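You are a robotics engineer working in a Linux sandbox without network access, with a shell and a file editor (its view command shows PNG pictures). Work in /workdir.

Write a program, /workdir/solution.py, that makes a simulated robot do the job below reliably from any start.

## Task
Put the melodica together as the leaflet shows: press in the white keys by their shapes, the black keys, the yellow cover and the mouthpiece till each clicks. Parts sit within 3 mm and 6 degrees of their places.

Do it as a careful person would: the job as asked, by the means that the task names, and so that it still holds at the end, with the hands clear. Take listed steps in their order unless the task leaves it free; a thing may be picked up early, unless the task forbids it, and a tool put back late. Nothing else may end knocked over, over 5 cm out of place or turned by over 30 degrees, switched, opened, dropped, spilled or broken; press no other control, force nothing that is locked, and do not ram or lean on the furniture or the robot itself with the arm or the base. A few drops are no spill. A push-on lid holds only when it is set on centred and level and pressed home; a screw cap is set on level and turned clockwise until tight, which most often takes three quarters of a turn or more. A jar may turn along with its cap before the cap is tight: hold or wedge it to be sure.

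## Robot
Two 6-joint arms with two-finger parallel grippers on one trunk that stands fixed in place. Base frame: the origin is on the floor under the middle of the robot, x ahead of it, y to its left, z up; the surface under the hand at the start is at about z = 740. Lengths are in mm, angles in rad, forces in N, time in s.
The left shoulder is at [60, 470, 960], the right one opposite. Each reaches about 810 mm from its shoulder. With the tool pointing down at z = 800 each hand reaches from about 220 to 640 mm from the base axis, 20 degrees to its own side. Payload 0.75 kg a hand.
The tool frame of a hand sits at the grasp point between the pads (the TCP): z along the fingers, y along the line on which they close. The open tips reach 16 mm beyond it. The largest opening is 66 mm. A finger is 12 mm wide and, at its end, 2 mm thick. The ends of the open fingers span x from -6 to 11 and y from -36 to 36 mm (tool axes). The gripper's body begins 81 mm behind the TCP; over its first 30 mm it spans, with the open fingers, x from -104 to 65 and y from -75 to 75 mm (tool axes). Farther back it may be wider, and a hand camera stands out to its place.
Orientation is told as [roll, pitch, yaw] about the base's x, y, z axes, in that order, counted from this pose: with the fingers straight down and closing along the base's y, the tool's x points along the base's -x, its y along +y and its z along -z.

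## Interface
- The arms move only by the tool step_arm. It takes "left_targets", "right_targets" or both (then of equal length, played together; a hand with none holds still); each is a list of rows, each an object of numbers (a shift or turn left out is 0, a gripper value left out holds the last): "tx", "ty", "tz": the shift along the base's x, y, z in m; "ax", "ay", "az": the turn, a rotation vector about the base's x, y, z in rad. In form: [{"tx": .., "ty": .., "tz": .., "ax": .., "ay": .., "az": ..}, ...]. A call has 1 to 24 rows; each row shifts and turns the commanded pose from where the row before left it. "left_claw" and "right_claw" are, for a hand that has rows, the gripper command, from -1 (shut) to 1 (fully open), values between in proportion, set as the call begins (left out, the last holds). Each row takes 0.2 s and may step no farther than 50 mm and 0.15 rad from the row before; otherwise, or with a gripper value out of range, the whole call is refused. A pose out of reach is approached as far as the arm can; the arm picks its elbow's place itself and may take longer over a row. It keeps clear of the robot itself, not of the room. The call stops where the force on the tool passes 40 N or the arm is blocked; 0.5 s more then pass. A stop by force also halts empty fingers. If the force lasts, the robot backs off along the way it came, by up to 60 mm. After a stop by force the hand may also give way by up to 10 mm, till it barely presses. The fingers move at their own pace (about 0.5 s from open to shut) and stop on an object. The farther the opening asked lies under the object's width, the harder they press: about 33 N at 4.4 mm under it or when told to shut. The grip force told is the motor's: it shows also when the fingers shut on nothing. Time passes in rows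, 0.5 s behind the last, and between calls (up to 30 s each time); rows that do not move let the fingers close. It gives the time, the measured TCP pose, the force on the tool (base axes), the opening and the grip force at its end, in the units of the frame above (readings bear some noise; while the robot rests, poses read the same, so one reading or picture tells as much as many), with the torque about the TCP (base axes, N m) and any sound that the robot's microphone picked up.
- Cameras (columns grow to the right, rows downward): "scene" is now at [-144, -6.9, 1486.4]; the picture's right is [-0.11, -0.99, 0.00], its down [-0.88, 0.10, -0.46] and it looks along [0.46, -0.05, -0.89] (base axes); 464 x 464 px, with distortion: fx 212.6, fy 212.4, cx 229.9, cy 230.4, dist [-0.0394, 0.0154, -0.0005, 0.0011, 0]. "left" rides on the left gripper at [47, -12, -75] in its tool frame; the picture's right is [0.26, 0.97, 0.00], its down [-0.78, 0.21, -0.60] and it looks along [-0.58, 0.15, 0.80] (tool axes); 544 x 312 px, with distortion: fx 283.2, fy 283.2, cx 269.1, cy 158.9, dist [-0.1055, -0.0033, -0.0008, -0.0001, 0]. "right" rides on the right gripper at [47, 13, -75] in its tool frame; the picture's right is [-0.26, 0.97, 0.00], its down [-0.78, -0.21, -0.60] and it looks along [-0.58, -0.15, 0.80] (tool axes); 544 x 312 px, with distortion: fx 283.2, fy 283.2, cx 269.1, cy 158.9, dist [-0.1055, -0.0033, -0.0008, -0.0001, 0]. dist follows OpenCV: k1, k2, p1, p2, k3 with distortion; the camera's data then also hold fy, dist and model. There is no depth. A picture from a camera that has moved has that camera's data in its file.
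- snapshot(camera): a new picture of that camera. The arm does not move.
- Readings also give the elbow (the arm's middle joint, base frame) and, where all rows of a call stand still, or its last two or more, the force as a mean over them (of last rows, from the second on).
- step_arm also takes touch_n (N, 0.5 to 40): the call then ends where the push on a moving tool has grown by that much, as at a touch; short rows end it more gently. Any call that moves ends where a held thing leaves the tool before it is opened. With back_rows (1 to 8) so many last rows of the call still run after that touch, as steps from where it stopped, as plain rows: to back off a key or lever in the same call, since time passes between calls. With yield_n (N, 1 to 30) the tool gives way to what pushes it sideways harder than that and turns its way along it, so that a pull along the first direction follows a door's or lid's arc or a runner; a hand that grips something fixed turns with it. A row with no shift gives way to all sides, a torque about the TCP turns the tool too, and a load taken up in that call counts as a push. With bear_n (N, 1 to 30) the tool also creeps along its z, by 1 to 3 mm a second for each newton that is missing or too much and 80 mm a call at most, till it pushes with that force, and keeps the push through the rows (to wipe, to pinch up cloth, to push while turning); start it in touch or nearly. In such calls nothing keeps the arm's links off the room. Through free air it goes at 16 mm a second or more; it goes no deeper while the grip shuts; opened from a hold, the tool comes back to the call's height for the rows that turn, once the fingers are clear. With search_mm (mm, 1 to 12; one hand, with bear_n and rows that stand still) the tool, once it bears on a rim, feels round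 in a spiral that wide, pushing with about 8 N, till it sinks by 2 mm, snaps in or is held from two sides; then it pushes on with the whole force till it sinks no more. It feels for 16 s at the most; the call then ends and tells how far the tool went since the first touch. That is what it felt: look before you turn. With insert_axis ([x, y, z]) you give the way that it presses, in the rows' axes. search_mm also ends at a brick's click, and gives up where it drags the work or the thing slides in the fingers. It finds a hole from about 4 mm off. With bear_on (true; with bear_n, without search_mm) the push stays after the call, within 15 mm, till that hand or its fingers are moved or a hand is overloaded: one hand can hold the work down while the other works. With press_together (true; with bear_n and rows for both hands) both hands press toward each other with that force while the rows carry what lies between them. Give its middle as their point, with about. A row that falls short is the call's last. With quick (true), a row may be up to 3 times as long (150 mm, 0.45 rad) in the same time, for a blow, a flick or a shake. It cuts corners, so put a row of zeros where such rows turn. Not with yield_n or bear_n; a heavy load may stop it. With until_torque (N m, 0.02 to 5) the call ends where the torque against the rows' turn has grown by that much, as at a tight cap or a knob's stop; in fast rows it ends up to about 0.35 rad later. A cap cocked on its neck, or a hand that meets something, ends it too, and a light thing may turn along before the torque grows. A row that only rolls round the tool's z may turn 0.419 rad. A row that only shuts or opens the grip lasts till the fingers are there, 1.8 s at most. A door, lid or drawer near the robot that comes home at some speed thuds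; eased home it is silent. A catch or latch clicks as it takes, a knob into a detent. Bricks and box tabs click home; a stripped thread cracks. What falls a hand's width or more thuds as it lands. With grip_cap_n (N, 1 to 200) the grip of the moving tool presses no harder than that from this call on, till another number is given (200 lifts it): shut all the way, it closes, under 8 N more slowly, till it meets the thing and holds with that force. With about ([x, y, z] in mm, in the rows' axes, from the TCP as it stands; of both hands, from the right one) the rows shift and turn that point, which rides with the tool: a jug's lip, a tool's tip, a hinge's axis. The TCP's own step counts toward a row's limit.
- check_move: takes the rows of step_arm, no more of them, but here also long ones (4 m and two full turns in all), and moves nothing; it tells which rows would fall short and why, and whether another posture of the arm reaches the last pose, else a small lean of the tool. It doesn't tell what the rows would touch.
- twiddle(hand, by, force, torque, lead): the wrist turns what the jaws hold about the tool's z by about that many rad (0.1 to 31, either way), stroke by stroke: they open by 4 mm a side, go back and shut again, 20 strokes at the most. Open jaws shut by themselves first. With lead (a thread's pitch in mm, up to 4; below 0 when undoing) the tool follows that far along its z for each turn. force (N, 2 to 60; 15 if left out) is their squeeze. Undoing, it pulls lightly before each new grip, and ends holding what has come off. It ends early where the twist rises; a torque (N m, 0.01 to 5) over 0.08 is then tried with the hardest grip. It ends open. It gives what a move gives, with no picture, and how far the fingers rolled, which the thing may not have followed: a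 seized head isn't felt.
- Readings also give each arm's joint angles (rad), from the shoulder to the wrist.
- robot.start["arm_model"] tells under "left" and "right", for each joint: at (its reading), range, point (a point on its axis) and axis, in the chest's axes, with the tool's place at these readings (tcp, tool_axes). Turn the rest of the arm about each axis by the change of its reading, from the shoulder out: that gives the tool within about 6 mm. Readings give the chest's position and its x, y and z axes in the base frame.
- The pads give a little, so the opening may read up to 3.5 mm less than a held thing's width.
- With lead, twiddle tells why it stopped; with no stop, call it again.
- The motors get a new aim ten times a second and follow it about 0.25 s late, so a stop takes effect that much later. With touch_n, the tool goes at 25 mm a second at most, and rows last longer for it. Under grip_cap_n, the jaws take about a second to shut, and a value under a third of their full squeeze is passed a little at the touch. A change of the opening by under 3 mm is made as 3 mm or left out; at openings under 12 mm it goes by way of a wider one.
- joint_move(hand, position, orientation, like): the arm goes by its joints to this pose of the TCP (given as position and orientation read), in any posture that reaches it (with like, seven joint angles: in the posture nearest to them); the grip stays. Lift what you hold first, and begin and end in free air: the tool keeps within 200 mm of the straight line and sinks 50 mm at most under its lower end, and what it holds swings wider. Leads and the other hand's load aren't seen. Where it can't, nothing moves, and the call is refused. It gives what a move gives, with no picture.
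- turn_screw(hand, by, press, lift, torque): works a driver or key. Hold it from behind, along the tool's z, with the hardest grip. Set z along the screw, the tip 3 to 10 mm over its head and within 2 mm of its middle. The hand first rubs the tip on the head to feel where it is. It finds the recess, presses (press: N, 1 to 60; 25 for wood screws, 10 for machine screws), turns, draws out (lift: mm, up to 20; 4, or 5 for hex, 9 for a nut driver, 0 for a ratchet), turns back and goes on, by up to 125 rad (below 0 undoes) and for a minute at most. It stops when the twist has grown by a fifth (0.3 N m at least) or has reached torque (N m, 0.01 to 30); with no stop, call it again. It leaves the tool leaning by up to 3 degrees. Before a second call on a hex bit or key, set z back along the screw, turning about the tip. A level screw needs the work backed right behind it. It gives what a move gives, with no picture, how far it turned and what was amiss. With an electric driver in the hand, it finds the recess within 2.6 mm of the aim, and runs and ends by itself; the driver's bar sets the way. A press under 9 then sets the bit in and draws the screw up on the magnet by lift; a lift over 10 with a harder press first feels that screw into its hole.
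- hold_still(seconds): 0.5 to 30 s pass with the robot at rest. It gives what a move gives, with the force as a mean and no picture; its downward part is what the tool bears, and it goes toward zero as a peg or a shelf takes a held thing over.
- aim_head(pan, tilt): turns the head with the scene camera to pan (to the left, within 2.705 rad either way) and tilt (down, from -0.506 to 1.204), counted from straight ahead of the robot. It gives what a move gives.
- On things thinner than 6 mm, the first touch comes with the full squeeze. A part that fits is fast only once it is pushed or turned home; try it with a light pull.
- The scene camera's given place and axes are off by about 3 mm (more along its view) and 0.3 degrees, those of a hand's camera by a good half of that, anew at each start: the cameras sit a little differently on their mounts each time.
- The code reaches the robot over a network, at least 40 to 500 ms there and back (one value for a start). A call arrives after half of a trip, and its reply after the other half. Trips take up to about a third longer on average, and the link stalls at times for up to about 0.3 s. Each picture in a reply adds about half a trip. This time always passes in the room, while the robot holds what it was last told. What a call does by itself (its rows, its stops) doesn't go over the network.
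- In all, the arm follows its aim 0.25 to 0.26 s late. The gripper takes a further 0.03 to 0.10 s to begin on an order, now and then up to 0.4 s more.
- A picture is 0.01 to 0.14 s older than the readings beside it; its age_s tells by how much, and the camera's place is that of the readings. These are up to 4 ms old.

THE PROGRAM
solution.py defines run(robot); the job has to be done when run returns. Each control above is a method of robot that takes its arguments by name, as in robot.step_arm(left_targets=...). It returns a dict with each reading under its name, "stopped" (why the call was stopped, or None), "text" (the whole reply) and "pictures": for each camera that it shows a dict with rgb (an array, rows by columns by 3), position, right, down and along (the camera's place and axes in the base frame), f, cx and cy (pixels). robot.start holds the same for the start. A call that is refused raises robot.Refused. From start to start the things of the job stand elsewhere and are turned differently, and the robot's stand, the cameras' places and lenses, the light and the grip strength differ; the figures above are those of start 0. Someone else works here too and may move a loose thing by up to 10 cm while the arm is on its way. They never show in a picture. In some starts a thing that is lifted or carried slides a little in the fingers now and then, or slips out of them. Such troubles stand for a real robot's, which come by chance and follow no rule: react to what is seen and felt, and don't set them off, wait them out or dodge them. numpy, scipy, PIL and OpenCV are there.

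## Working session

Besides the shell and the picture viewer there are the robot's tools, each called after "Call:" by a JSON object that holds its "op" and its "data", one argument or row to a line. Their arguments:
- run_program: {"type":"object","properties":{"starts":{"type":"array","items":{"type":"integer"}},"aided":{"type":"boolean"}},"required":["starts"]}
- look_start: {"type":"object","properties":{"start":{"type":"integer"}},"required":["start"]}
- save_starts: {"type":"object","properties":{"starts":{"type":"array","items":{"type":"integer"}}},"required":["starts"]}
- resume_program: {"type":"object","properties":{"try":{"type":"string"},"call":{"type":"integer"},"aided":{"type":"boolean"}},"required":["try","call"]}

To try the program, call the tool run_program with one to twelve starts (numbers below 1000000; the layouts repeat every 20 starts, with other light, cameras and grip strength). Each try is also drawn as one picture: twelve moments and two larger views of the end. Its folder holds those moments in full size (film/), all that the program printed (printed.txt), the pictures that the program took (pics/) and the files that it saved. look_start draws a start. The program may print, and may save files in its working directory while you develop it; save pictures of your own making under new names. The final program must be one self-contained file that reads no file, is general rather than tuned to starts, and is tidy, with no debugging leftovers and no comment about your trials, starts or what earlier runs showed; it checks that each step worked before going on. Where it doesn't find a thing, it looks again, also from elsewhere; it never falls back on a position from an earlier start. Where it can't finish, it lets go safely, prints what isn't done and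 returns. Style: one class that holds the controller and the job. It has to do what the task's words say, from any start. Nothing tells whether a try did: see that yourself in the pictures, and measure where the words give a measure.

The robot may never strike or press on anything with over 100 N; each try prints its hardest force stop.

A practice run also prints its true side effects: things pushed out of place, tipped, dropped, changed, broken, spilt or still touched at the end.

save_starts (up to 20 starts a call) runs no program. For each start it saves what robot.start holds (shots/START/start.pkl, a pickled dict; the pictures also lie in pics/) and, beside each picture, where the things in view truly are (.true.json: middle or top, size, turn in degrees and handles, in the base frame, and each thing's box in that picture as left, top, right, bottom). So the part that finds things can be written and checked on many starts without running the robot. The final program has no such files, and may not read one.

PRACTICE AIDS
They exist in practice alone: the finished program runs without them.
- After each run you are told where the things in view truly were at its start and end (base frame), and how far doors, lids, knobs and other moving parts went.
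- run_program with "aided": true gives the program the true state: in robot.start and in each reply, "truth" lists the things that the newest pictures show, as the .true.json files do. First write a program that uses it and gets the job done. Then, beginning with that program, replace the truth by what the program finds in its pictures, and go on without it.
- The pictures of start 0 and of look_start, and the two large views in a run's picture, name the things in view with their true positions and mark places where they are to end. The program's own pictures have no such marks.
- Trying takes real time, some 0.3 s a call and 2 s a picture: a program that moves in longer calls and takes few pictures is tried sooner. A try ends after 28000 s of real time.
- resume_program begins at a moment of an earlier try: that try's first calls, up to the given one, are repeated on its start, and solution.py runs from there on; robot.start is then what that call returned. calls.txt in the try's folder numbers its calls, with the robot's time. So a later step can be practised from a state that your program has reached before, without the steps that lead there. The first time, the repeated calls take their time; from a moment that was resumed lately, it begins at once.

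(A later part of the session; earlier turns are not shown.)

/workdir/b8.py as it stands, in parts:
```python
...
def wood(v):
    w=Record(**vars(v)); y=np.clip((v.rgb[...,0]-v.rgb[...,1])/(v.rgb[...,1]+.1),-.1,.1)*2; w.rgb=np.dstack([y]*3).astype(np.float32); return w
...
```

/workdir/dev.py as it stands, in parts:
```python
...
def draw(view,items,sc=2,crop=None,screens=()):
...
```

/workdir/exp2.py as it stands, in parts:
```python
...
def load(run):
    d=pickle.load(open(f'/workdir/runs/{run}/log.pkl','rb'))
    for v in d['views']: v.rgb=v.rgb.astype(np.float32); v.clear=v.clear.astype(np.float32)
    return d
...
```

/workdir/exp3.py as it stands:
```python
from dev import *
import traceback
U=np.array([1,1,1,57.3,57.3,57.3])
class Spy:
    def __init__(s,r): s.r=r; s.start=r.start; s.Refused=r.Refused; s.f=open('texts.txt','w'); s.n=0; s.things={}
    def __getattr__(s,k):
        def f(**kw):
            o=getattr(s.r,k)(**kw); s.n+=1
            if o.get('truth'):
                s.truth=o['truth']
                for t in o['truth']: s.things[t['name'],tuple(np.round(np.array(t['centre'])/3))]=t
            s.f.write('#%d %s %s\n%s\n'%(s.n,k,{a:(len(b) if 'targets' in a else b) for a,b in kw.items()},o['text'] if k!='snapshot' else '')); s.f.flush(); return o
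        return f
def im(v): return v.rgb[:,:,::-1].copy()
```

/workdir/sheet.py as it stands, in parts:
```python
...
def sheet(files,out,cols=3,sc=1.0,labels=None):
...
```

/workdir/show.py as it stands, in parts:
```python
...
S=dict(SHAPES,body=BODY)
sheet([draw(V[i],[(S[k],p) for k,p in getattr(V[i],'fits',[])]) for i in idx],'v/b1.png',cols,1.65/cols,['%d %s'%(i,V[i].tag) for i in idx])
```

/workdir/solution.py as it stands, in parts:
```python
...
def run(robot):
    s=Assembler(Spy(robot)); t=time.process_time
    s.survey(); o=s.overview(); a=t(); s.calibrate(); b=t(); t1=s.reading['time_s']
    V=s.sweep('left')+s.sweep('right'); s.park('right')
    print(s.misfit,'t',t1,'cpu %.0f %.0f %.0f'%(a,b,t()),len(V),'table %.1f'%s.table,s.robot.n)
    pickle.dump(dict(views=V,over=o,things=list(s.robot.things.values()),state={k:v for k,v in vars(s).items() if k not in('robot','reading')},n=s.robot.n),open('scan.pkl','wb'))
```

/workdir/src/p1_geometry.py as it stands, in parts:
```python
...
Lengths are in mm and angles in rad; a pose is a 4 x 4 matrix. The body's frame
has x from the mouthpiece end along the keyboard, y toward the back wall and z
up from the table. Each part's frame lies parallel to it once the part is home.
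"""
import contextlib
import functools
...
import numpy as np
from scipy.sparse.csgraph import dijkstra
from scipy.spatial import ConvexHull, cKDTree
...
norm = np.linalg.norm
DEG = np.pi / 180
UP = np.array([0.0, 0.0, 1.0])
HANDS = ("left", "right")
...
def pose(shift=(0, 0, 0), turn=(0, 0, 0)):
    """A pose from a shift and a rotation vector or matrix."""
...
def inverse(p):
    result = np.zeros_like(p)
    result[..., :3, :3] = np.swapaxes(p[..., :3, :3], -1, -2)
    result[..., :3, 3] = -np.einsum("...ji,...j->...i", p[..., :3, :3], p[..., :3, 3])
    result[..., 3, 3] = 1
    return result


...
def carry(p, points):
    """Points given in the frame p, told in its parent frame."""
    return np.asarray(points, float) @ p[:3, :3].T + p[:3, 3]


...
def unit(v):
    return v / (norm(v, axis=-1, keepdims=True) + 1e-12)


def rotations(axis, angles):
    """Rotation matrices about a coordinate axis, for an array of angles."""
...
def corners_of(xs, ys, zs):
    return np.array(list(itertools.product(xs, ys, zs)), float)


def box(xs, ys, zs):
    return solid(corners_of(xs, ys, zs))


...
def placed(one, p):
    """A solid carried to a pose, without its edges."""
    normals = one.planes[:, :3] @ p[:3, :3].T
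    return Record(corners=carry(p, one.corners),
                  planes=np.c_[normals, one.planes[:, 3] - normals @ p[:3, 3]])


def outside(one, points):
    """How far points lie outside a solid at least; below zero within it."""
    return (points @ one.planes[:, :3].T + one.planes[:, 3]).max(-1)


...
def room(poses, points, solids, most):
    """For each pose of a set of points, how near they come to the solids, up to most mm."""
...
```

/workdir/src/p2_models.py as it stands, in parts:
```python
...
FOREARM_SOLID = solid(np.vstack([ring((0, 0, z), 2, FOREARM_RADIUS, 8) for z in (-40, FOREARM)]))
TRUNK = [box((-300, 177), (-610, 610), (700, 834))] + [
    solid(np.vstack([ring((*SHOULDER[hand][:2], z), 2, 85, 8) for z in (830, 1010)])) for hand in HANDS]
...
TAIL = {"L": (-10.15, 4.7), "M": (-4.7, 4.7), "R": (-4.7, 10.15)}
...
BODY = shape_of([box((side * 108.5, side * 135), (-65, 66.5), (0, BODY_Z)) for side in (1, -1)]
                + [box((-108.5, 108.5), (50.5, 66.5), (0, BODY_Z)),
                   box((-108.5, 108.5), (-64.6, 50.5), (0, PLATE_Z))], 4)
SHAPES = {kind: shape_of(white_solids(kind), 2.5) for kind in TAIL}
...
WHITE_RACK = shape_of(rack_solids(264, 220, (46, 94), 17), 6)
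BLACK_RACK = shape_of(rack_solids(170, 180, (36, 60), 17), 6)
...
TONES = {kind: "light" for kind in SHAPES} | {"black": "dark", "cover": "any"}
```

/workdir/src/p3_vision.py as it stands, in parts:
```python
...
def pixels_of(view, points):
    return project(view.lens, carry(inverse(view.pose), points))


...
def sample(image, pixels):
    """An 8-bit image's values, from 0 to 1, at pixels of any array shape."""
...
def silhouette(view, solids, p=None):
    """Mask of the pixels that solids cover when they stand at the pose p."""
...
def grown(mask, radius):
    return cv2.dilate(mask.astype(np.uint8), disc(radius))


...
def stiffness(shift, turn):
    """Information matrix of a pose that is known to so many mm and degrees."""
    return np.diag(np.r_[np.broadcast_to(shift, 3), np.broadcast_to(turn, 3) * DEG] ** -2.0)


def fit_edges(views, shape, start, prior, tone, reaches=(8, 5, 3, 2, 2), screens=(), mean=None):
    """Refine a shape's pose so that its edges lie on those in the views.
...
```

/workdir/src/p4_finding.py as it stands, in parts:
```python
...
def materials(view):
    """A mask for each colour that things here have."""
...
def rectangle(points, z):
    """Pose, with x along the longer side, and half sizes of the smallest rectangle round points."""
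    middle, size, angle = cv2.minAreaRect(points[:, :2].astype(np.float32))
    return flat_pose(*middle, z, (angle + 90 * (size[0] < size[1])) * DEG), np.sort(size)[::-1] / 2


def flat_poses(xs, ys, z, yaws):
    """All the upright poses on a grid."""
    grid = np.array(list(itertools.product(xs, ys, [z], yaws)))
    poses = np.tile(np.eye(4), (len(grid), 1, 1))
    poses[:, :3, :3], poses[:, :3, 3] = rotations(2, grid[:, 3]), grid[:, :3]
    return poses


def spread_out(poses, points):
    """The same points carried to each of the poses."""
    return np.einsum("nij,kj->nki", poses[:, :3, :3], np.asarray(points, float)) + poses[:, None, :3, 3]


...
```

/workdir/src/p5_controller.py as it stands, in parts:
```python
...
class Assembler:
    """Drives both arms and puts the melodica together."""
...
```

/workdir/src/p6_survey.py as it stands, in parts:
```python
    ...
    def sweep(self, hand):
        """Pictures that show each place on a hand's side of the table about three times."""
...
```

```bash
cd /workdir
cat >> src/p4_finding.py <<'E'


def occupancy(views, points, screens):
    """For each material, the share of the views of each point that show it there."""
    counts = collections.defaultdict(lambda: np.zeros(len(points), np.float32))
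    seen = np.zeros(len(points), np.float32)
    for view in views:
        near = np.flatnonzero(((points - view.pose[:3, 3]) ** 2).sum(1) < 430 ** 2)
        pixels = pixels_of(view, points[near])
        shown = sample(view.clear * (1 - grown(silhouette(view, screens), 2)), pixels) > 0.99
        seen[near[shown]] += 1
        for name, mask in materials(view).items():
            counts[name][near[shown]] += sample(mask, pixels[shown])
    return {name: count / np.maximum(seen, 1) for name, count in counts.items()}


def clumps(points, gap):
    """The groups into which gaps of this size divide the points, the largest first."""
    tree = cKDTree(points)
    _, labels = connected_components(tree.sparse_distance_matrix(tree, gap, output_type="coo_matrix"), directed=False)
    return [points[labels == label] for label in np.argsort(-np.bincount(labels))]


def best_views(views, points, count):
    """The views that show most of the points from near by, and from different sides."""
    rays = np.array([view.pose[:3, 3] for view in views]) - points.mean(0)
    merit = np.array([sample(view.clear, pixels_of(view, points)).mean() for view in views]) ** 2 \
        / np.maximum(norm(rays, axis=1), 200) * (norm(rays, axis=1) < 460)
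    chosen = []
    while len(chosen) < count and merit.max() > 0:
        chosen.append(merit.argmax())
        merit *= np.minimum(norm(unit(rays) - unit(rays[chosen[-1]]), axis=1) / 0.7, 1)
    return [views[i] for i in chosen]


def find_rack(views, wood, z):
    """The rack that explains a clump of wood-coloured points best."""
    tree, middle = cKDTree(wood[:, :2]), rectangle(wood, z)[0]
    steps = np.linspace(-24, 24, 7)
    views, best = best_views(views, wood[::20], 5), None
    for shape, turn in itertools.product((WHITE_RACK, BLACK_RACK), (0, np.pi / 2)):
        length, width, _ = shape.corners.max(0) - 3
        poses = middle @ flat_poses(steps, steps, 0, turn + np.linspace(-0.24, 0.24, 7))
        inner = spread_out(poses, corners_of(np.linspace(-length, length, 12), np.linspace(-width, width, 12), [0]))
        start = poses[np.minimum(tree.query(inner[..., :2])[0], 8).sum(1).argmin()]
        fit = fit_edges(views, shape, start, stiffness((10, 10, 0.5), (0.2, 0.2, 5)), "any", (12, 8, 5, 3, 2))
        if best is None or fit.share > best.share:
            best = Record(shape=shape, pose=fit.pose, share=fit.share)
    return best


def main_bar(points, length, width):
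    """Which of the points make up the fullest straight bar, and its pose with y along it."""
    centres = points[::len(points) // 80 + 1]
    offsets = (points - centres[:, None])[None] @ rotations(2, np.arange(24) * np.pi / 24)[:, None]
    within = (np.abs(offsets[..., 0]) < length / 2 + 4) & (np.abs(offsets[..., 1]) < width)
    fullness = (within * (1 - (offsets[..., 1] / width) ** 2)).sum(-1)
    within = within[np.unravel_index(fullness.argmax(), fullness.shape)]
    mean = points[within].mean(0)
    along = np.linalg.svd((points[within] - mean) * [1, 1, 0.7], full_matrices=False)[2][0]
    across = unit(np.cross(along, UP) + 1e-9)
    ends = np.percentile((points[within] - mean) @ along, (1, 99))
    return within, pose(mean + along * ends.mean(), np.c_[across, along, np.cross(across, along)]), np.ptp(ends)


def ways_to_lie(kind, bar):
    """Poses of a part that lies along a bar, either way round and rolled in any way."""
    rolls = {"mouthpiece": 1, "cover": 4}.get(kind, 8)
    lengthwise = pose(turn=np.pi / 2 * UP * (kind in ("cover", "mouthpiece"))) @ pose(-CENTRES[kind])
    return [bar @ pose(turn=turn * UP) @ pose(turn=(0, 2 * np.pi * roll / rolls, 0)) @ lengthwise
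            for turn in (0, np.pi)[:1 if kind == "cover" else 2] for roll in range(rolls)]


def best_fit(views, guesses, solids):
    """Which of the guesses, each a kind and a pose, the views bear out best when it is refined."""
    fits = [Record(kind=kind, pose=p) for kind, p in guesses]
    for reaches, count, keep in (((9, 5), 3, 12), ((5, 3), 5, 4), ((3, 2, 2), 5, 1)):
        for fit in fits:
            shape = SHAPES[fit.kind]
            corners = carry(fit.pose, shape.corners)
            screens = [one for one in solids[1:] if keep < 12 and outside(one, corners).min() < 25]
            vars(fit).update(vars(fit_edges(views[:count], shape, fit.pose, stiffness(6, 12), TONES[fit.kind], reaches, screens)))
            sunk = -min(outside(one, carry(fit.pose, shape.points)).min() for one in solids[:1] + screens)
            fit.merit = fit.count * (fit.share - 0.6 * (keep < 12) - 0.025 * np.clip(sunk - 1.5, 0, 8)) / (fit.count + 150)
        fits = sorted(fits, key=lambda fit: -fit.merit)[:keep]
    return fits[0]


def find_parts(views, cells, shares, solids):
    """The loose parts among the cells. The first of the solids is the table, the others lie on it."""
    parts = []
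    for material, length, width in (("yellow", 268, 22), ("pale", 112, 14), ("dark", 66, 14)):
        for points in clumps(cells[shares[material] > 0.72], 7)[:24]:
            while len(points) > 24:
                within, bar, extent = main_bar(points, length, width)
                near = best_views(views, points[within], 5)
                if extent < length / 3 or not near:
                    break
                kinds = {"yellow": ["cover"], "dark": ["black"], "pale": [*TAIL, "mouthpiece"]}[material]
                part = best_fit(near, [(kind, p) for kind in kinds for p in ways_to_lie(kind, bar)], solids)
                if part.share > 0.5 and part.count > 50:
                    parts.append(part)
                    own = carry(inverse(part.pose), points)
                    own = np.min([outside(one, own) for one in SHAPES[part.kind].solids], 0) < 7
                    within = own if own[within].mean() > 0.5 else own | within
                points = points[~within]
    distinct = []
    for part in sorted(parts, key=lambda part: -part.merit):
        if not any(overlap(part, other) for other in distinct):
            distinct.append(part)
    return distinct


def solids_of(part):
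    return [placed(one, part.pose) for one in SHAPES[part.kind].solids]


def centre_of(part):
    return carry(part.pose, CENTRES[part.kind])


def overlap(part, other):
    """Whether two parts take up much the same room."""
    points = carry(part.pose, SHAPES[part.kind].points)
    return np.mean(np.min([outside(one, points) for one in solids_of(other)], 0) < 2.5) > 0.35
E
sed -i 's/^import contextlib/import collections\nimport contextlib/; s/import dijkstra/import connected_components, dijkstra/' src/p1_geometry.py
cat >> src/p2_models.py <<'E'
CENTRES = {kind: np.array([0.0, 0, 6]) for kind in SHAPES} | {"black": np.array([0.0, 0, 9]), "mouthpiece": np.array([-17.0, 0, 0])}
E
cat >> src/p6_survey.py <<'E'

    def ground(self):
        """The table and what stands on it, but for the loose parts."""
        return ([box((0, 1200), (-1000, 1000), (600, self.table))] + [placed(one, self.body) for one in BODY.solids]
                + [placed(one, self.body @ part.pose) for part in self.seated for one in SHAPES[part.kind].solids[:2]]
                + [placed(one, rack.pose) for rack in self.racks for one in rack.shape.solids])

    def take_stock(self):
        """Look over the whole table for the racks and the loose parts."""
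        self.make_out([view for hand in HANDS for view in self.sweep(hand)])

    def make_out(self, views):
        far, side = self.mat.half - 8
        cells = carry(self.mat.pose, corners_of(np.arange(far, -far - 150, -3), np.arange(-side, side, 3), (4, 10, 16, 22, 28, 34)))
        cells = cells[cells[:, 0] > 150].astype(np.float32)
        shares = occupancy(views, cells, self.fixtures + [placed(one, self.body) for one in BODY.solids])
        woods = clumps(cells[(shares["wood"] > 0.5) & (cells[:, 2] < cells[0, 2] + 1)], 10)
        racks = [find_rack(views, wood, self.table) for wood in woods[:2] if len(wood) > 1200]
        self.racks = [rack for rack in racks if rack.share > 0.3]
        self.parts = find_parts(views, cells, shares, self.ground())
E
cat > b1.py <<'E'
from exp3 import *
def report(s,things):
    T=[t for t in things if t['name'].endswith(('key','cover','mouthpiece'))]; used=set(); out=[]
    for p in s.parts:
        c=carry(p.pose,SHAPES[p.kind].middle); d=[norm(c-t['centre']) for t in T]; i=np.argmin(d); used.add(i); t=T[i]
        tilt=np.arccos(p.pose[2,2])/DEG
        if d[i]>2.5 or p.share<.8 or (abs(tilt-t['tilt'])>3 and p.kind!='mouthpiece'): out.append('   %s %s sh %.2f n %d d %.1f tilt %.0f/%d'%(p.kind,c.round(),p.share,p.count,d[i],tilt,t['tilt']))
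    out+=['   MISSED %s'%[t['name'],t['centre'],t['tilt']] for i,t in enumerate(T) if i not in used]
    return out
for k in sys.argv[1:]:
    d=pickle.load(open(glob.glob(f'runs/*_start{k}/scan.pkl')[-1],'rb')); s=Assembler.__new__(Assembler); vars(s).update(d['state']); t=time.process_time()
    s.make_out(d['views']); print(k,'cpu %.0f'%(time.process_time()-t),''.join(sorted(p.kind[0] for p in s.parts)),[round(float(r.share),2) for r in s.racks],[t['yaw'] for t in d['things'] if t['name'].endswith('cover')]); print(*report(s,d['things']),sep='\n')
    pickle.dump((s.parts,s.racks),open(f'v/found{k}.pkl','wb'))
E
python b1.py 2 5 6 9 10 > v/o1 2>&1 & python b1.py 11 14 15 17 18 > v/o2 2>&1; wait; cat v/o1 v/o2
```

```text
2 cpu 72 LLLMMMMRRRbbbbbbbbcm [0.62, 0.81] []
   R [ 541. -333.  758.] sh 0.94 n 593 d 3.5 tilt 1/0
   L [ 401. -378.  759.] sh 0.93 n 672 d 3.5 tilt 1/0
   M [ 618. -485.  750.] sh 0.93 n 613 d 3.2 tilt 1/0
   R [ 542. -288.  758.] sh 0.94 n 542 d 3.7 tilt 1/0
   L [ 401. -333.  758.] sh 0.96 n 407 d 3.4 tilt 1/0
   M [ 541. -378.  758.] sh 0.91 n 694 d 3.3 tilt 2/0
   L [ 397. -439.  759.] sh 0.91 n 736 d 3.5 tilt 1/0
   M [ 401. -288.  758.] sh 0.90 n 508 d 3.3 tilt 1/0
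   R [ 523. -200.  750.] sh 0.88 n 658 d 4.0 tilt 1/0
   M [ 401. -243.  758.] sh 0.88 n 616 d 3.4 tilt 2/0
   mouthpiece [311. 180. 757.] sh 0.86 n 416 d 174.7 tilt 2/90
   black [658. 276. 750.] sh 0.83 n 512 d 78.1 tilt 94/0
   cover [306.  -4. 754.] sh 0.82 n 610 d 256.2 tilt 0/0
   black [464. 416. 746.] sh 0.82 n 618 d 2.8 tilt 88/90
   black [598. 381. 749.] sh 0.80 n 568 d 3.3 tilt 92/90
   black [393. 335. 744.] sh 0.80 n 529 d 2.9 tilt 93/90
   black [666. 212. 763.] sh 0.74 n 479 d 99.0 tilt 3/0
   black [528. 242. 751.] sh 0.73 n 459 d 2.8 tilt 87/90
   black [584. 265. 764.] sh 0.71 n 510 d 2.3 tilt 2/0
   black [ 258. -338.  745.] sh 0.51 n 439 d 141.1 tilt 17/0
5 cpu 47 LLLLLLMMMMRRRbbbbbbbcm [0.6, 0.8] []
   L [ 345. -385.  759.] sh 0.94 n 574 d 6.9 tilt 0/0
   M [ 329. -528.  751.] sh 0.93 n 770 d 6.6 tilt 3/0
   R [ 473. -239.  759.] sh 0.92 n 488 d 6.1 tilt 1/0
   M [ 237. -313.  751.] sh 0.89 n 777 d 6.7 tilt 1/0
   R [ 477. -284.  759.] sh 0.89 n 682 d 6.2 tilt 0/0
   M [ 485. -373.  759.] sh 0.88 n 633 d 6.3 tilt 1/0
   mouthpiece [250. 194. 757.] sh 0.92 n 367 d 146.0 tilt 4/90
   R [ 481. -329.  759.] sh 0.88 n 599 d 6.6 tilt 2/0
   M [ 334. -251.  759.] sh 0.87 n 685 d 6.8 tilt 1/0
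   L [ 341. -340.  759.] sh 0.86 n 610 d 6.9 tilt 1/0
   cover [284. -29. 758.] sh 0.83 n 658 d 227.3 tilt 16/0
   L [ 350. -430.  760.] sh 0.81 n 614 d 6.7 tilt 0/0
   black [440. 419. 746.] sh 0.77 n 670 d 5.7 tilt 90/90
   black [569. 432. 749.] sh 0.79 n 459 d 5.7 tilt 105/90
   black [642. 344. 763.] sh 0.78 n 300 d 72.3 tilt 2/90
   black [280. 333. 746.] sh 0.75 n 377 d 5.8 tilt 88/90
   black [605. 278. 751.] sh 0.75 n 342 d 6.1 tilt 88/90
   black [621. 384. 763.] sh 0.74 n 302 d 69.1 tilt 2/90
   black [543. 293. 763.] sh 0.62 n 436 d 21.0 tilt 3/0
   L [611. -42. 747.] sh 0.60 n 752 d 235.8 tilt 2/0
   L [607. 142. 754.] sh 0.52 n 514 d 138.1 tilt 99/90
   L [ 613. -165.  756.] sh 0.52 n 748 d 151.9 tilt 177/0
6 cpu 47 LLLLLMMMRRRbbbbbbbcmm [0.66, 0.77] []
   cover [303. -28. 755.] sh 0.88 n 751 d 206.4 tilt 4/0
   mouthpiece [280. 216. 757.] sh 0.84 n 340 d 112.0 tilt 3/102
   black [635. 389. 745.] sh 0.80 n 739 d 2.0 tilt 91/90
   black [637. 288. 746.] sh 0.77 n 524 d 100.3 tilt 90/90
   black [381. 172. 749.] sh 0.78 n 441 d 1.0 tilt 106/102
   black [488. 211. 750.] sh 0.81 n 332 d 59.3 tilt 93/0
   black [435. 263. 765.] sh 0.72 n 381 d 2.2 tilt 1/0
   black [421. 342. 747.] sh 0.66 n 660 d 2.0 tilt 95/97
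   black [444. 218. 766.] sh 0.62 n 504 d 13.8 tilt 5/0
   L [ 355. -409.  751.] sh 0.60 n 629 d 10.2 tilt 1/0
   mouthpiece [ 612. -495.  759.] sh 0.51 n 363 d 31.1 tilt 3/0
   L [ 356. -364.  753.] sh 0.51 n 635 d 8.7 tilt 1/0
9 cpu 43 LLLMMMMRRRbbbbbbbbcm [0.64, 0.87] []
   M [ 260. -261.  751.] sh 0.93 n 836 d 6.8 tilt 2/0
   M [ 355. -286.  759.] sh 0.91 n 695 d 7.3 tilt 1/0
   R [ 495. -285.  758.] sh 0.90 n 713 d 7.7 tilt 1/0
   L [ 355. -331.  759.] sh 0.90 n 755 d 7.7 tilt 1/0
   cover [304. -46. 753.] sh 0.90 n 651 d 221.7 tilt 1/0
   M [ 496. -375.  759.] sh 0.91 n 548 d 8.3 tilt 1/0
   R [ 495. -330.  758.] sh 0.92 n 454 d 8.0 tilt 1/0
   mouthpiece [309. 163. 757.] sh 0.90 n 428 d 167.1 tilt 3/90
   R [ 495. -239.  757.] sh 0.87 n 656 d 7.7 tilt 1/0
   M [ 520. -455.  754.] sh 0.86 n 873 d 9.0 tilt 7/6
   L [ 355. -376.  759.] sh 0.85 n 534 d 7.9 tilt 1/0
   black [588. 442. 746.] sh 0.79 n 604 d 5.3 tilt 90/90
   black [398. 424. 745.] sh 0.78 n 764 d 3.6 tilt 93/90
   black [688. 229. 744.] sh 0.80 n 697 d 218.7 tilt 84/90
   black [478. 180. 744.] sh 0.77 n 695 d 4.4 tilt 89/90
   black [457. 323. 762.] sh 0.76 n 510 d 3.1 tilt 6/6
   black [469. 265. 750.] sh 0.72 n 454 d 4.3 tilt 92/90
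   black [647. 303. 745.] sh 0.68 n 544 d 146.5 tilt 89/90
   L [ 385. -502.  750.] sh 0.66 n 691 d 23.9 tilt 0/0
   black [207.  98. 745.] sh 0.54 n 213 d 279.0 tilt 13/90
10 cpu 45 LLLMMMMRRRbbbbbbcm [0.64, 0.65] []
   L [ 305. -548.  751.] sh 0.90 n 723 d 4.0 tilt 2/0
   L [ 337. -343.  759.] sh 0.90 n 653 d 4.3 tilt 0/0
   R [ 512. -296.  757.] sh 0.89 n 740 d 5.5 tilt 10/10
   M [ 335. -253.  759.] sh 0.89 n 631 d 4.9 tilt 0/0
   L [ 338. -388.  759.] sh 0.90 n 567 d 4.1 tilt 0/0
   M [ 550. -509.  751.] sh 0.88 n 595 d 6.1 tilt 1/0
   M [ 514. -408.  757.] sh 0.89 n 527 d 5.6 tilt 10/10
   R [ 498. -232.  759.] sh 0.87 n 667 d 5.2 tilt 0/0
   R [ 477. -339.  759.] sh 0.87 n 605 d 5.5 tilt 1/0
   M [ 336. -298.  759.] sh 0.86 n 674 d 4.5 tilt 1/0
   mouthpiece [309. 270. 758.] sh 0.87 n 346 d 64.8 tilt 15/90
   black [445. 497. 746.] sh 0.71 n 575 d 9.7 tilt 94/90
   black [584. 244. 745.] sh 0.69 n 615 d 84.3 tilt 87/90
   black [599. 486. 747.] sh 0.66 n 508 d 9.8 tilt 84/90
   cover [285.  -9. 754.] sh 0.64 n 584 d 235.1 tilt 0/0
   black [373. 295. 749.] sh 0.64 n 539 d 8.0 tilt 86/90
   black [421. 180. 765.] sh 0.59 n 520 d 6.6 tilt 3/0
   black [392. 211. 762.] sh 0.58 n 533 d 6.2 tilt 15/14
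11 cpu 44 LLLMMMMRRRRbbbbbbbbcm [0.6, 0.8] []
   L [ 383. -621.  751.] sh 0.93 n 471 d 4.9 tilt 3/0
   R [ 484. -388.  758.] sh 0.90 n 631 d 4.5 tilt 1/0
   M [ 236. -332.  751.] sh 0.89 n 717 d 4.4 tilt 1/0
   mouthpiece [273. 152. 756.] sh 0.91 n 454 d 99.4 tilt 3/90
   R [ 532. -427.  755.] sh 0.89 n 612 d 5.1 tilt 9/8
   M [ 343. -389.  758.] sh 0.88 n 733 d 4.8 tilt 2/0
   M [ 483. -524.  758.] sh 0.88 n 544 d 4.8 tilt 2/0
   M [ 483. -479.  758.] sh 0.87 n 554 d 4.8 tilt 3/0
   black [383. 327. 749.] sh 0.84 n 527 d 4.7 tilt 96/94
   L [ 343. -479.  758.] sh 0.83 n 516 d 5.0 tilt 1/0
   black [486. 228. 751.] sh 0.86 n 346 d 59.7 tilt 95/0
   L [ 343. -434.  758.] sh 0.82 n 571 d 4.8 tilt 1/0
   black [520. 362. 745.] sh 0.81 n 655 d 5.3 tilt 92/90
   black [310. 241. 746.] sh 0.79 n 692 d 4.4 tilt 92/90
   R [ 417. -291.  750.] sh 0.79 n 714 d 4.9 tilt 91/90
   black [559. 285. 751.] sh 0.77 n 453 d 86.1 tilt 89/90
   black [403. 145. 761.] sh 0.76 n 391 d 4.7 tilt 17/15
   black [428. 203. 763.] sh 0.69 n 388 d 5.0 tilt 1/0
   cover [ 275. -158.  752.] sh 0.59 n 695 d 176.9 tilt 2/0
   black [560. 285. 749.] sh 0.67 n 249 d 86.6 tilt 3/90
   R [ 485. -387.  747.] sh 0.51 n 486 d 12.0 tilt 7/0
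14 cpu 34 LLMMMMRRRbbbbbbbcm [0.59, 0.82] []
   R [ 439. -363.  758.] sh 0.94 n 591 d 3.8 tilt 1/0
   R [ 435. -318.  758.] sh 0.94 n 564 d 3.5 tilt 1/0
   M [ 447. -452.  759.] sh 0.88 n 709 d 4.2 tilt 1/0
   mouthpiece [209. 143. 756.] sh 0.93 n 328 d 97.5 tilt 4/90
   M [ 299. -376.  759.] sh 0.87 n 563 d 3.0 tilt 1/0
   M [ 424. -519.  758.] sh 0.87 n 635 d 4.3 tilt 1/0
   R [ 545. -411.  750.] sh 0.86 n 577 d 4.7 tilt 2/0
   black [379.  90. 745.] sh 0.85 n 632 d 2.7 tilt 89/90
   cover [245. -61. 757.] sh 0.84 n 634 d 200.8 tilt 15/90
   black [543. 172. 746.] sh 0.83 n 519 d 170.4 tilt 92/0
   L [ 303. -420.  759.] sh 0.82 n 550 d 3.6 tilt 1/0
   black [469. 360. 749.] sh 0.82 n 510 d 4.5 tilt 96/94
   black [405. 326. 763.] sh 0.80 n 375 d 3.8 tilt 1/0
   black [409. 281. 763.] sh 0.80 n 378 d 3.8 tilt 0/0
   black [505. 290. 762.] sh 0.79 n 343 d 75.4 tilt 1/94
   L [ 307. -587.  751.] sh 0.59 n 591 d 29.2 tilt 1/0
   MISSED ['white melodica key', [305.0, -468.0, 758.0], 0]
   MISSED ['white melodica key', [313.0, -497.0, 758.0], 0]
15 cpu 36 LLLLMMMMRRbbbbbbcm [0.63, 0.75] []
   L [ 330. -309.  759.] sh 0.93 n 763 d 2.5 tilt 1/0
   R [ 470. -312.  759.] sh 0.93 n 535 d 3.0 tilt 1/0
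   M [ 474. -482.  752.] sh 0.88 n 763 d 2.7 tilt 1/0
   L [ 329. -354.  759.] sh 0.88 n 735 d 2.8 tilt 2/0
   M [ 469. -357.  759.] sh 0.88 n 598 d 2.7 tilt 1/0
   mouthpiece [288. 252. 756.] sh 0.90 n 401 d 92.5 tilt 1/90
   cover [229.  63. 762.] sh 0.83 n 767 d 215.8 tilt 179/90
   black [502. 269. 762.] sh 0.84 n 504 d 72.6 tilt 8/0
   black [385. 338. 764.] sh 0.69 n 503 d 0.8 tilt 1/0
   L [ 324. -396.  748.] sh 0.53 n 539 d 11.4 tilt 9/0
   MISSED ['white melodica key', [474.0, -221.0, 758.0], 0]
17 cpu 46 LLLMMMMRRRbbbbbbbcm [0.59, 0.84] []
   L [ 298. -478.  754.] sh 0.91 n 617 d 4.2 tilt 93/94
   mouthpiece [296. 178. 756.] sh 0.90 n 443 d 123.1 tilt 6/80
   M [ 584. -435.  752.] sh 0.87 n 770 d 5.3 tilt 1/0
   R [ 422. -354.  759.] sh 0.87 n 547 d 4.2 tilt 1/0
   M [ 419. -399.  758.] sh 0.85 n 502 d 4.4 tilt 1/0
   cover [269. -38. 765.] sh 0.83 n 704 d 220.7 tilt 165/0
   M [ 287. -257.  757.] sh 0.85 n 481 d 4.0 tilt 1/0
   L [ 279. -392.  758.] sh 0.83 n 571 d 3.3 tilt 2/0
   black [564. 294. 745.] sh 0.82 n 616 d 121.5 tilt 91/90
   black [607. 411. 745.] sh 0.80 n 750 d 5.0 tilt 91/90
   black [282. 479. 745.] sh 0.80 n 710 d 4.2 tilt 92/90
   black [439. 203. 748.] sh 0.80 n 686 d 5.3 tilt 91/89
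   black [366. 283. 749.] sh 0.79 n 595 d 4.6 tilt 80/80
   R [ 425. -309.  759.] sh 0.79 n 644 d 5.0 tilt 2/0
   black [475. 383. 750.] sh 0.78 n 606 d 99.8 tilt 95/0
   L [ 282. -347.  758.] sh 0.78 n 605 d 3.6 tilt 1/0
   M [ 285. -302.  758.] sh 0.77 n 555 d 4.8 tilt 1/0
   black [405. 318. 763.] sh 0.74 n 388 d 4.5 tilt 0/0
   R [ 427. -264.  760.] sh 0.72 n 543 d 5.4 tilt 2/0
18 cpu 37 LLMMMRRRRRRbbbbcm [0.61, 0.8] []
   M [ 590. -407.  751.] sh 0.94 n 731 d 7.1 tilt 1/0
   L [ 310. -436.  758.] sh 0.94 n 720 d 7.1 tilt 1/0
   R [ 455. -301.  758.] sh 0.90 n 637 d 7.0 tilt 1/0
   R [ 451. -346.  758.] sh 0.91 n 539 d 7.4 tilt 1/0
   L [ 311. -333.  759.] sh 0.89 n 677 d 6.6 tilt 0/0
   M [ 426. -388.  759.] sh 0.89 n 608 d 7.1 tilt 0/0
   M [ 320. -243.  759.] sh 0.91 n 394 d 6.3 tilt 1/0
   mouthpiece [310. 279. 757.] sh 0.90 n 372 d 123.2 tilt 2/0
   black [459. 175. 744.] sh 0.81 n 644 d 3.8 tilt 93/90
   black [417. 367. 763.] sh 0.71 n 287 d 2.5 tilt 1/0
   cover [271. -43. 762.] sh 0.67 n 628 d 207.9 tilt 179/0
   black [538. 238. 764.] sh 0.65 n 470 d 99.9 tilt 3/90
   R [ 437. -254.  758.] sh 0.64 n 448 d 29.5 tilt 1/0
   R [ 288. -281.  758.] sh 0.54 n 463 d 8.1 tilt 3/0
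   R [ 456. -297.  748.] sh 0.54 n 614 d 11.8 tilt 8/0
   R [ 446. -345.  748.] sh 0.53 n 579 d 15.7 tilt 3/0
   MISSED ['white melodica key', [355.0, -517.0, 750.0], 0]
   MISSED ['black melodica key', [660.0, 458.0, 745.0], 90]
```

```bash
cd /workdir && cat > b2.py <<'E'
from exp3 import *
ims=[]
for k in sys.argv[1:]:
    d=pickle.load(open(glob.glob(f'runs/*_start{k}/scan.pkl')[-1],'rb')); s=Assembler.__new__(Assembler); vars(s).update(d['state'])
    X,Y=np.meshgrid(np.arange(800,150,-1.5),np.arange(620,-680,-1.5),indexing='ij'); P=np.c_[X.ravel(),Y.ravel(),np.full(X.size,755)]
    acc=np.zeros((len(P),3)); n=np.zeros(len(P))
    for v in d['views']:
        px=pixels_of(v,P); w=(sample(v.clear*(1-grown(silhouette(v,s.fixtures+[placed(o,s.body) for o in BODY.solids]),2)),px)>.99)*(norm(P-v.pose[:3,3],axis=1)<430); acc+=w[:,None]*sample(v.rgb,px); n+=w
    I=(acc/np.maximum(n,1)[:,None]*255).reshape(*X.shape,3); n=n.reshape(X.shape); I[n==0]=(255,0,255); I[n==1]*=(1,.6,1); I=np.ascontiguousarray(I.astype(np.uint8)[:,:,::-1])
    for p in pickle.load(open(f'v/found{k}.pkl','rb'))[0]:
        c=centre_of(p); cv2.putText(I,p.kind[0],(int((620-c[1])/1.5)-4,int((800-c[0])/1.5)+4),0,.45,(0,0,255),1)
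    ims.append(I)
sheet(ims,'v/b1.png',2,1,sys.argv[1:])
E
python b2.py 15 18 14 10
```

```text
(no output)
```

View /workdir/v/b1.png

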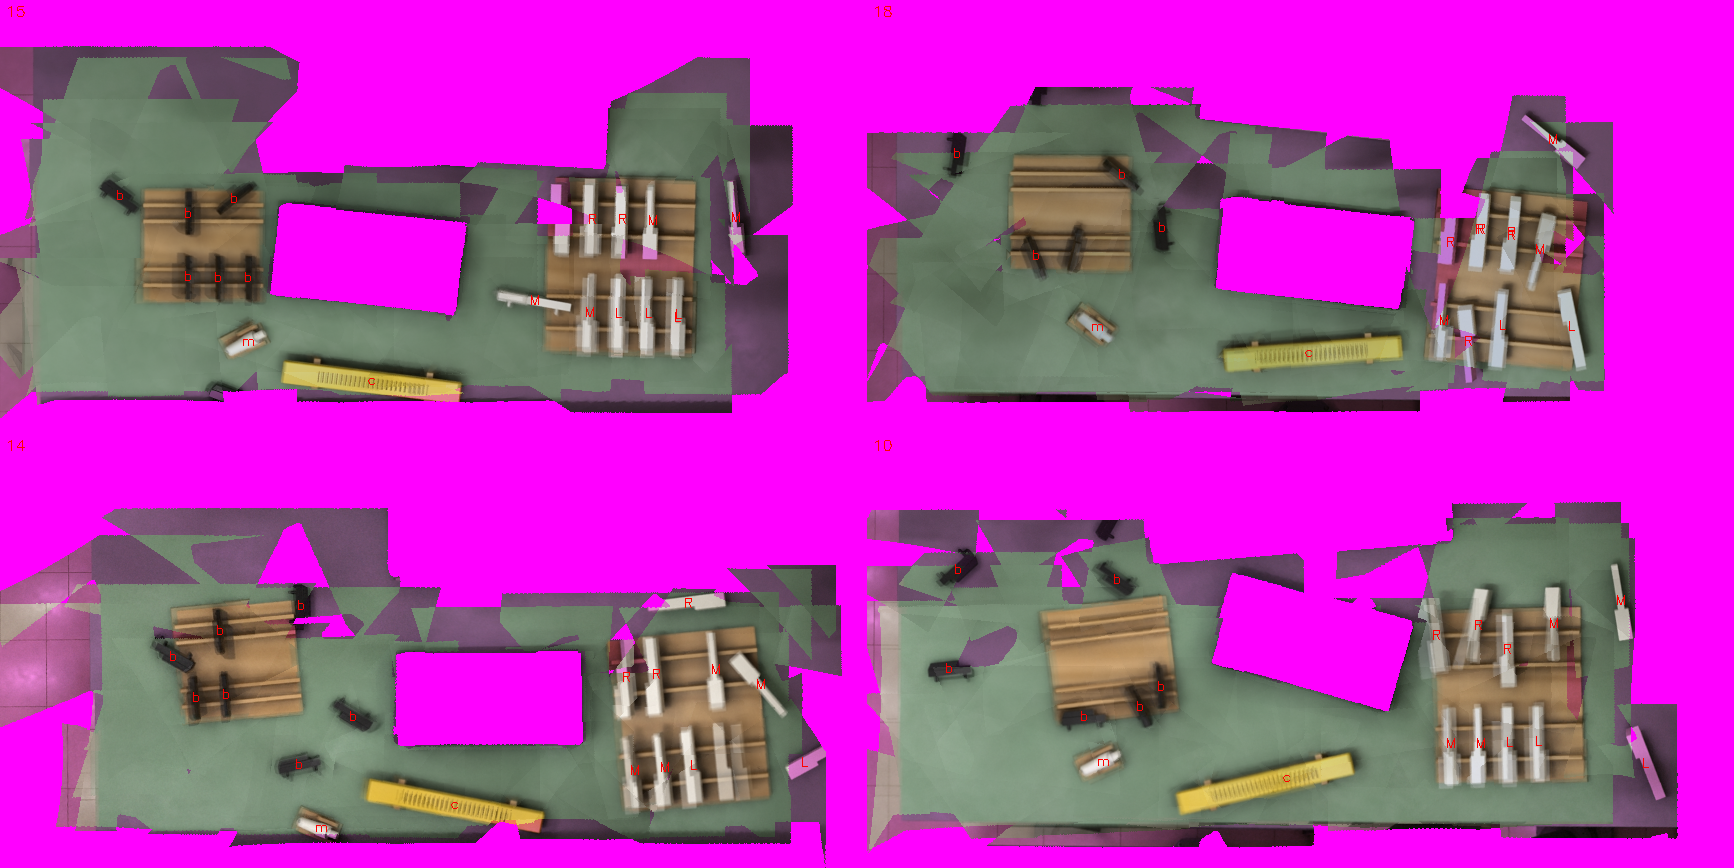

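```bash
cd /workdir && python - <<'E'
s=open('src/p6_survey.py').read()
s=s.replace("occupancy(views, cells, self.fixtures + [placed","occupancy(views, cells, TRUNK + self.fixtures[-1:] + [placed")
open('src/p6_survey.py','w').write(s)
s=open('src/p2_models.py').read()
s=s.replace("(700, 834)","(772, 834)")
open('src/p2_models.py','w').write(s)
s=open('src/p4_finding.py').read()
a=s.index('def ways_to_lie'); b=s.index('    distinct = []')
s=s[:a]+'''def ways_to_lie(kind, bar, rolls):
    """Poses of a part that lies along a bar, either way round and rolled by so many degrees."""
    lengthwise = pose(turn=np.pi / 2 * UP * (kind in ("cover", "mouthpiece"))) @ pose(-CENTRES[kind])
    return [bar @ pose(turn=turn * UP) @ pose(turn=(0, roll * DEG, 0)) @ lengthwise
            for turn in (0, np.pi)[:1 if kind == "cover" else 2] for roll in rolls if not roll or kind != "mouthpiece"]


def best_fit(views, guesses, solids):
    """Which of the guesses, each a kind and a pose, the views bear out best when it is refined."""
    fits = [Record(kind=kind, pose=p) for kind, p in guesses]
    for reaches, count, keep in (((9, 5), 3, 6), ((6, 3), 5, 3), ((3, 2, 2), 5, 1)):
        for fit in fits:
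            shape = SHAPES[fit.kind]
            corners = carry(fit.pose, shape.corners)
            screens = [one for one in solids[1:] if count > 3 and outside(one, corners).min() < 25]
            prior = stiffness(6, (2, 4, 8) if fit.kind == "cover" else 12)
            vars(fit).update(vars(fit_edges(views[:count], shape, fit.pose, prior, TONES[fit.kind], reaches, screens)))
            sunk = -min(outside(one, carry(fit.pose, shape.points)).min() for one in solids[:1] + screens)
            odds = fit.share + 0.015 * fit.pose[2, 2] - 0.025 * np.clip(sunk - 1.5, 0, 8)
            fit.merit = (odds - 0.3) * fit.count / (fit.count + 100)
        fits = sorted(fits, key=lambda fit: -fit.merit)[:keep]
    return fits[0]


def part_along(views, kinds, bar, solids):
    """The part of one of these kinds that lies along a bar, the usual ways to lie being tried first."""
    fits = []
    for rolls in (((0, 90, 270), (45, 135, 180, 225, 315)) if kinds == ["black"]
                  else ((0, 180), (90, 270), (45, 315))):
        fits.append(best_fit(views, [(kind, p) for kind in kinds for p in ways_to_lie(kind, bar, rolls)], solids))
        if fits[-1].share > 0.8:
            break
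    return max(fits, key=lambda fit: fit.merit)


def find_parts(views, cells, shares, solids):
    """The loose parts among the cells. The first of the solids is the table, the others lie on it."""
    parts = []
    for material, kinds, length, width in (("yellow", ["cover"], 268, 22), ("dark", ["black"], 66, 14),
                                           ("pale", [*TAIL, "mouthpiece"], 112, 14)):
        for points in clumps(cells[shares[material] > 0.72], 7)[:24]:
            for _ in range(5):
                if len(points) < 24:
                    break
                within, bar, extent = main_bar(points, length, width)
                near = best_views(views, points[within], 5)
                if extent < length / 3 or not near:
                    break
                part = part_along(near, kinds, bar, solids)
                if part.share > 0.5 and part.count > 50:
                    parts.append(part)
                    outline = carry(part.pose, SHAPES[part.kind].points)
                    own = cKDTree(outline * [1, 1, 0.4]).query(points * [1, 1, 0.4])[0] < 0.8 * width
                    within = own if own[within].mean() > 0.5 else own | within
                points = points[~within]
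'''+s[b:]
s=s.replace('''    tree = cKDTree(points)
    _, labels''','''    if not len(points):
        return []
    tree = cKDTree(points)
    _, labels''')
open('src/p4_finding.py','w').write(s)
s=open('b1.py').read()
a=s.index('def report'); b=s.index('for k in sys')
s=s[:a]+'''def report(s,things):
    T=[t for t in things if t['name'].endswith(('key','cover','mouthpiece'))]; out=[]; B=np.array([t['centre'] for t in T])
    C=np.array([carry(p.pose,SHAPES[p.kind].middle) for p in s.parts]); d,i=cKDTree(B).query(C); g=d<11
    R=Rotation.align_vectors(B[i[g]]-B[i[g]].mean(0),C[g]-C[g].mean(0))[0]; C=R.apply(C-C[g].mean(0))+B[i[g]].mean(0); d,i=cKDTree(B).query(C)
    for p,c,e,j in zip(s.parts,C,d,i):
        tilt=np.arccos(p.pose[2,2])/DEG; t=T[j]
        if (e<40 and (e>3.5 or abs(tilt-t['tilt'])>5)) or p.share<.65 or (p.kind=='cover' and tilt>3): out.append('   %s %s sh %.2f n %d d %.1f tilt %.0f/%d'%(p.kind,c.round(),p.share,p.count,e,tilt,t['tilt']))
    out+=['   MISSED %s'%[t['name'],t['centre'],t['tilt']] for j,t in enumerate(T) if j not in i[d<40]]
    return out
'''+s[b:]
open('b1.py','w').write(s)
E
python b1.py 2 5 6 9 10 > v/o1 2>&1 & python b1.py 11 14 15 17 18 > v/o2 2>&1; wait; cat v/o1 v/o2
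```

```text
2 cpu 59 LLLMMMMRRRbbbbbbbbbcm [0.62, 0.81] []
   black [ 393. -619.  746.] sh 0.60 n 500 d 180.0 tilt 30/0
   black [ 581. -618.  746.] sh 0.62 n 355 d 137.7 tilt 30/0
5 cpu 44 LLLLMMMMRRRRRbbbbbbbbbbcm [0.57, 0.79] []
   black [574. 434. 749.] sh 0.79 n 454 d 1.1 tilt 105/90
   L [617. -51. 747.] sh 0.60 n 708 d 231.7 tilt 2/0
   R [611. 100. 753.] sh 0.51 n 633 d 180.3 tilt 2/90
   black [214. 139. 763.] sh 0.57 n 212 d 209.2 tilt 35/90
   R [189. 212. 753.] sh 0.55 n 311 d 155.9 tilt 35/90
   black [169. 110. 751.] sh 0.51 n 184 d 253.3 tilt 40/90
   black [ 203. -555.  740.] sh 0.51 n 218 d 135.2 tilt 12/0
6 cpu 52 LLLLLMMMMRRRRRbbbbbbbbbbbbbbbbcmm [0.66, 0.83] []
   cover [304. -29. 754.] sh 0.88 n 754 d 205.6 tilt 4/0
   black [382. 171. 748.] sh 0.77 n 473 d 0.8 tilt 107/102
   R [857. 340. 763.] sh 0.59 n 362 d 225.4 tilt 46/90
   black [446. 217. 764.] sh 0.59 n 471 d 14.7 tilt 11/0
   black [ 498. -664.  751.] sh 0.62 n 234 d 229.2 tilt 36/0
   black [ 738. -657.  759.] sh 0.64 n 154 d 207.1 tilt 43/0
   black [ 861. -370.  750.] sh 0.53 n 288 d 248.9 tilt 52/0
   R [ 846. -578.  771.] sh 0.58 n 139 d 234.4 tilt 11/0
   black [ 827. -661.  763.] sh 0.52 n 156 d 265.3 tilt 33/0
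   L [ 866. -608.  753.] sh 0.55 n 178 d 264.4 tilt 12/0
   mouthpiece [ 336. -399.  743.] sh 0.55 n 161 d 32.7 tilt 14/0
   L [516. 549. 733.] sh 0.59 n 370 d 201.7 tilt 126/90
9 cpu 53 LLLMMMMRRRbbbbbbbbbbbbbbbcm [0.64, 0.87] []
   black [399. 420. 745.] sh 0.76 n 733 d 0.7 tilt 96/90
   black [ 247. -612.  753.] sh 0.62 n 273 d 153.8 tilt 48/0
   black [ 166. -278.  763.] sh 0.51 n 262 d 89.5 tilt 37/0
10 cpu 29 LLLMMMMRRRbbbbbbbbbbbcm [0.64, 0.64] []
   black [592. 492. 747.] sh 0.66 n 508 d 2.4 tilt 84/90
   black [ 650. -608.  762.] sh 0.64 n 394 d 145.9 tilt 33/0
   black [667. 255. 743.] sh 0.68 n 586 d 2.6 tilt 97/90
   black [416. 185. 764.] sh 0.61 n 545 d 1.4 tilt 3/0
   black [386. 216. 761.] sh 0.58 n 533 d 1.1 tilt 15/14
   black [367. 299. 748.] sh 0.59 n 536 d 2.5 tilt 80/90
   black [ 547. -617.  750.] sh 0.55 n 530 d 113.8 tilt 154/0
11 cpu 53 LLLLLMMMMMRRRRbbbbbbbbbbbbbbbbbcm [0.6, 0.8] []
   cover [ 284. -129.  752.] sh 0.60 n 694 d 207.3 tilt 1/0
   R [ 785. -714.  760.] sh 0.57 n 153 d 353.4 tilt 21/0
   M [171. 416. 745.] sh 0.58 n 210 d 225.5 tilt 37/90
   L [842. 280. 771.] sh 0.52 n 176 d 328.7 tilt 47/90
   L [ 862. -566.  762.] sh 0.53 n 142 d 354.1 tilt 9/8
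   black [ 276. -729.  733.] sh 0.63 n 435 d 156.8 tilt 44/0
   black [864. 243. 752.] sh 0.57 n 119 d 360.1 tilt 63/90
14 cpu 36 LLMMMMRRRbbbbbbbbbbbbbbbcm [0.59, 0.82] []
   black [ 704. -709.  763.] sh 0.61 n 284 d 335.3 tilt 33/0
   black [ 291. -715.  752.] sh 0.56 n 560 d 103.8 tilt 42/0
   black [ 332. -721.  743.] sh 0.62 n 536 d 107.9 tilt 30/0
   MISSED ['white melodica key', [305.0, -468.0, 758.0], 0]
   MISSED ['white melodica key', [313.0, -497.0, 758.0], 0]
15 cpu 27 LLLMMMMMRRRbbbbbbbbbbbbbcm [0.63, 0.75] []
   M [ 162. -261.  756.] sh 0.56 n 338 d 171.1 tilt 136/0
   black [ 803. -527.  756.] sh 0.57 n 126 d 330.3 tilt 57/0
17 cpu 40 LLLMMMMRRRbbbbbbbbbbbbbbbbcm [0.59, 0.84] []
   black [ 799. -304.  768.] sh 0.61 n 169 d 256.9 tilt 48/0
   black [ 599. -616.  751.] sh 0.51 n 439 d 180.8 tilt 33/0
   black [ 765. -611.  766.] sh 0.59 n 147 d 255.4 tilt 158/0
   black [ 808. -562.  757.] sh 0.51 n 232 d 261.7 tilt 48/0
   black [ 822. -377.  743.] sh 0.64 n 225 d 250.4 tilt 40/0
   black [ 530. -627.  735.] sh 0.60 n 273 d 197.5 tilt 38/0
18 cpu 43 LLLMMMMRRRbbbbbbbbbbbbcm [0.61, 0.8] []
   cover [281. -48. 750.] sh 0.70 n 660 d 200.2 tilt 43/0
   black [541. 240. 764.] sh 0.65 n 470 d 103.4 tilt 2/90
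   black [ 580. -616.  748.] sh 0.55 n 354 d 211.3 tilt 44/0
   black [ 353. -612.  753.] sh 0.52 n 256 d 94.6 tilt 47/0
   black [ 205. -540.  746.] sh 0.50 n 336 d 152.0 tilt 19/0
```

```bash
cd /workdir && cat > b3.py <<'E'
from exp3 import *
ims=[];lab=[]
for k,x,y in eval(sys.argv[1]):
    d=pickle.load(open(glob.glob(f'runs/*_start{k}/scan.pkl')[-1],'rb')); P=pickle.load(open(f'v/found{k}.pkl','rb'))[0]
    p=min(P,key=lambda p:norm(centre_of(p)[:2]-(x,y))); V=best_views(d['views'],carry(p.pose,SHAPES[p.kind].points),5); V+=V[-1:]*(5-len(V))
    for v in V: ims.append(draw(v,[(SHAPES[p.kind],p.pose)],1.2 if p.kind=='cover' else 3,(300,240))); lab.append('%d %s %.0f'%(k,p.kind,norm(v.pose[:3,3]-p.pose[:3,3])))
sheet(ims,'v/b1.png',5,1,lab)
E
python b3.py "(10,416,185),(10,367,299),(6,446,217),(18,281,-48)"
```

```text
(no output)
```

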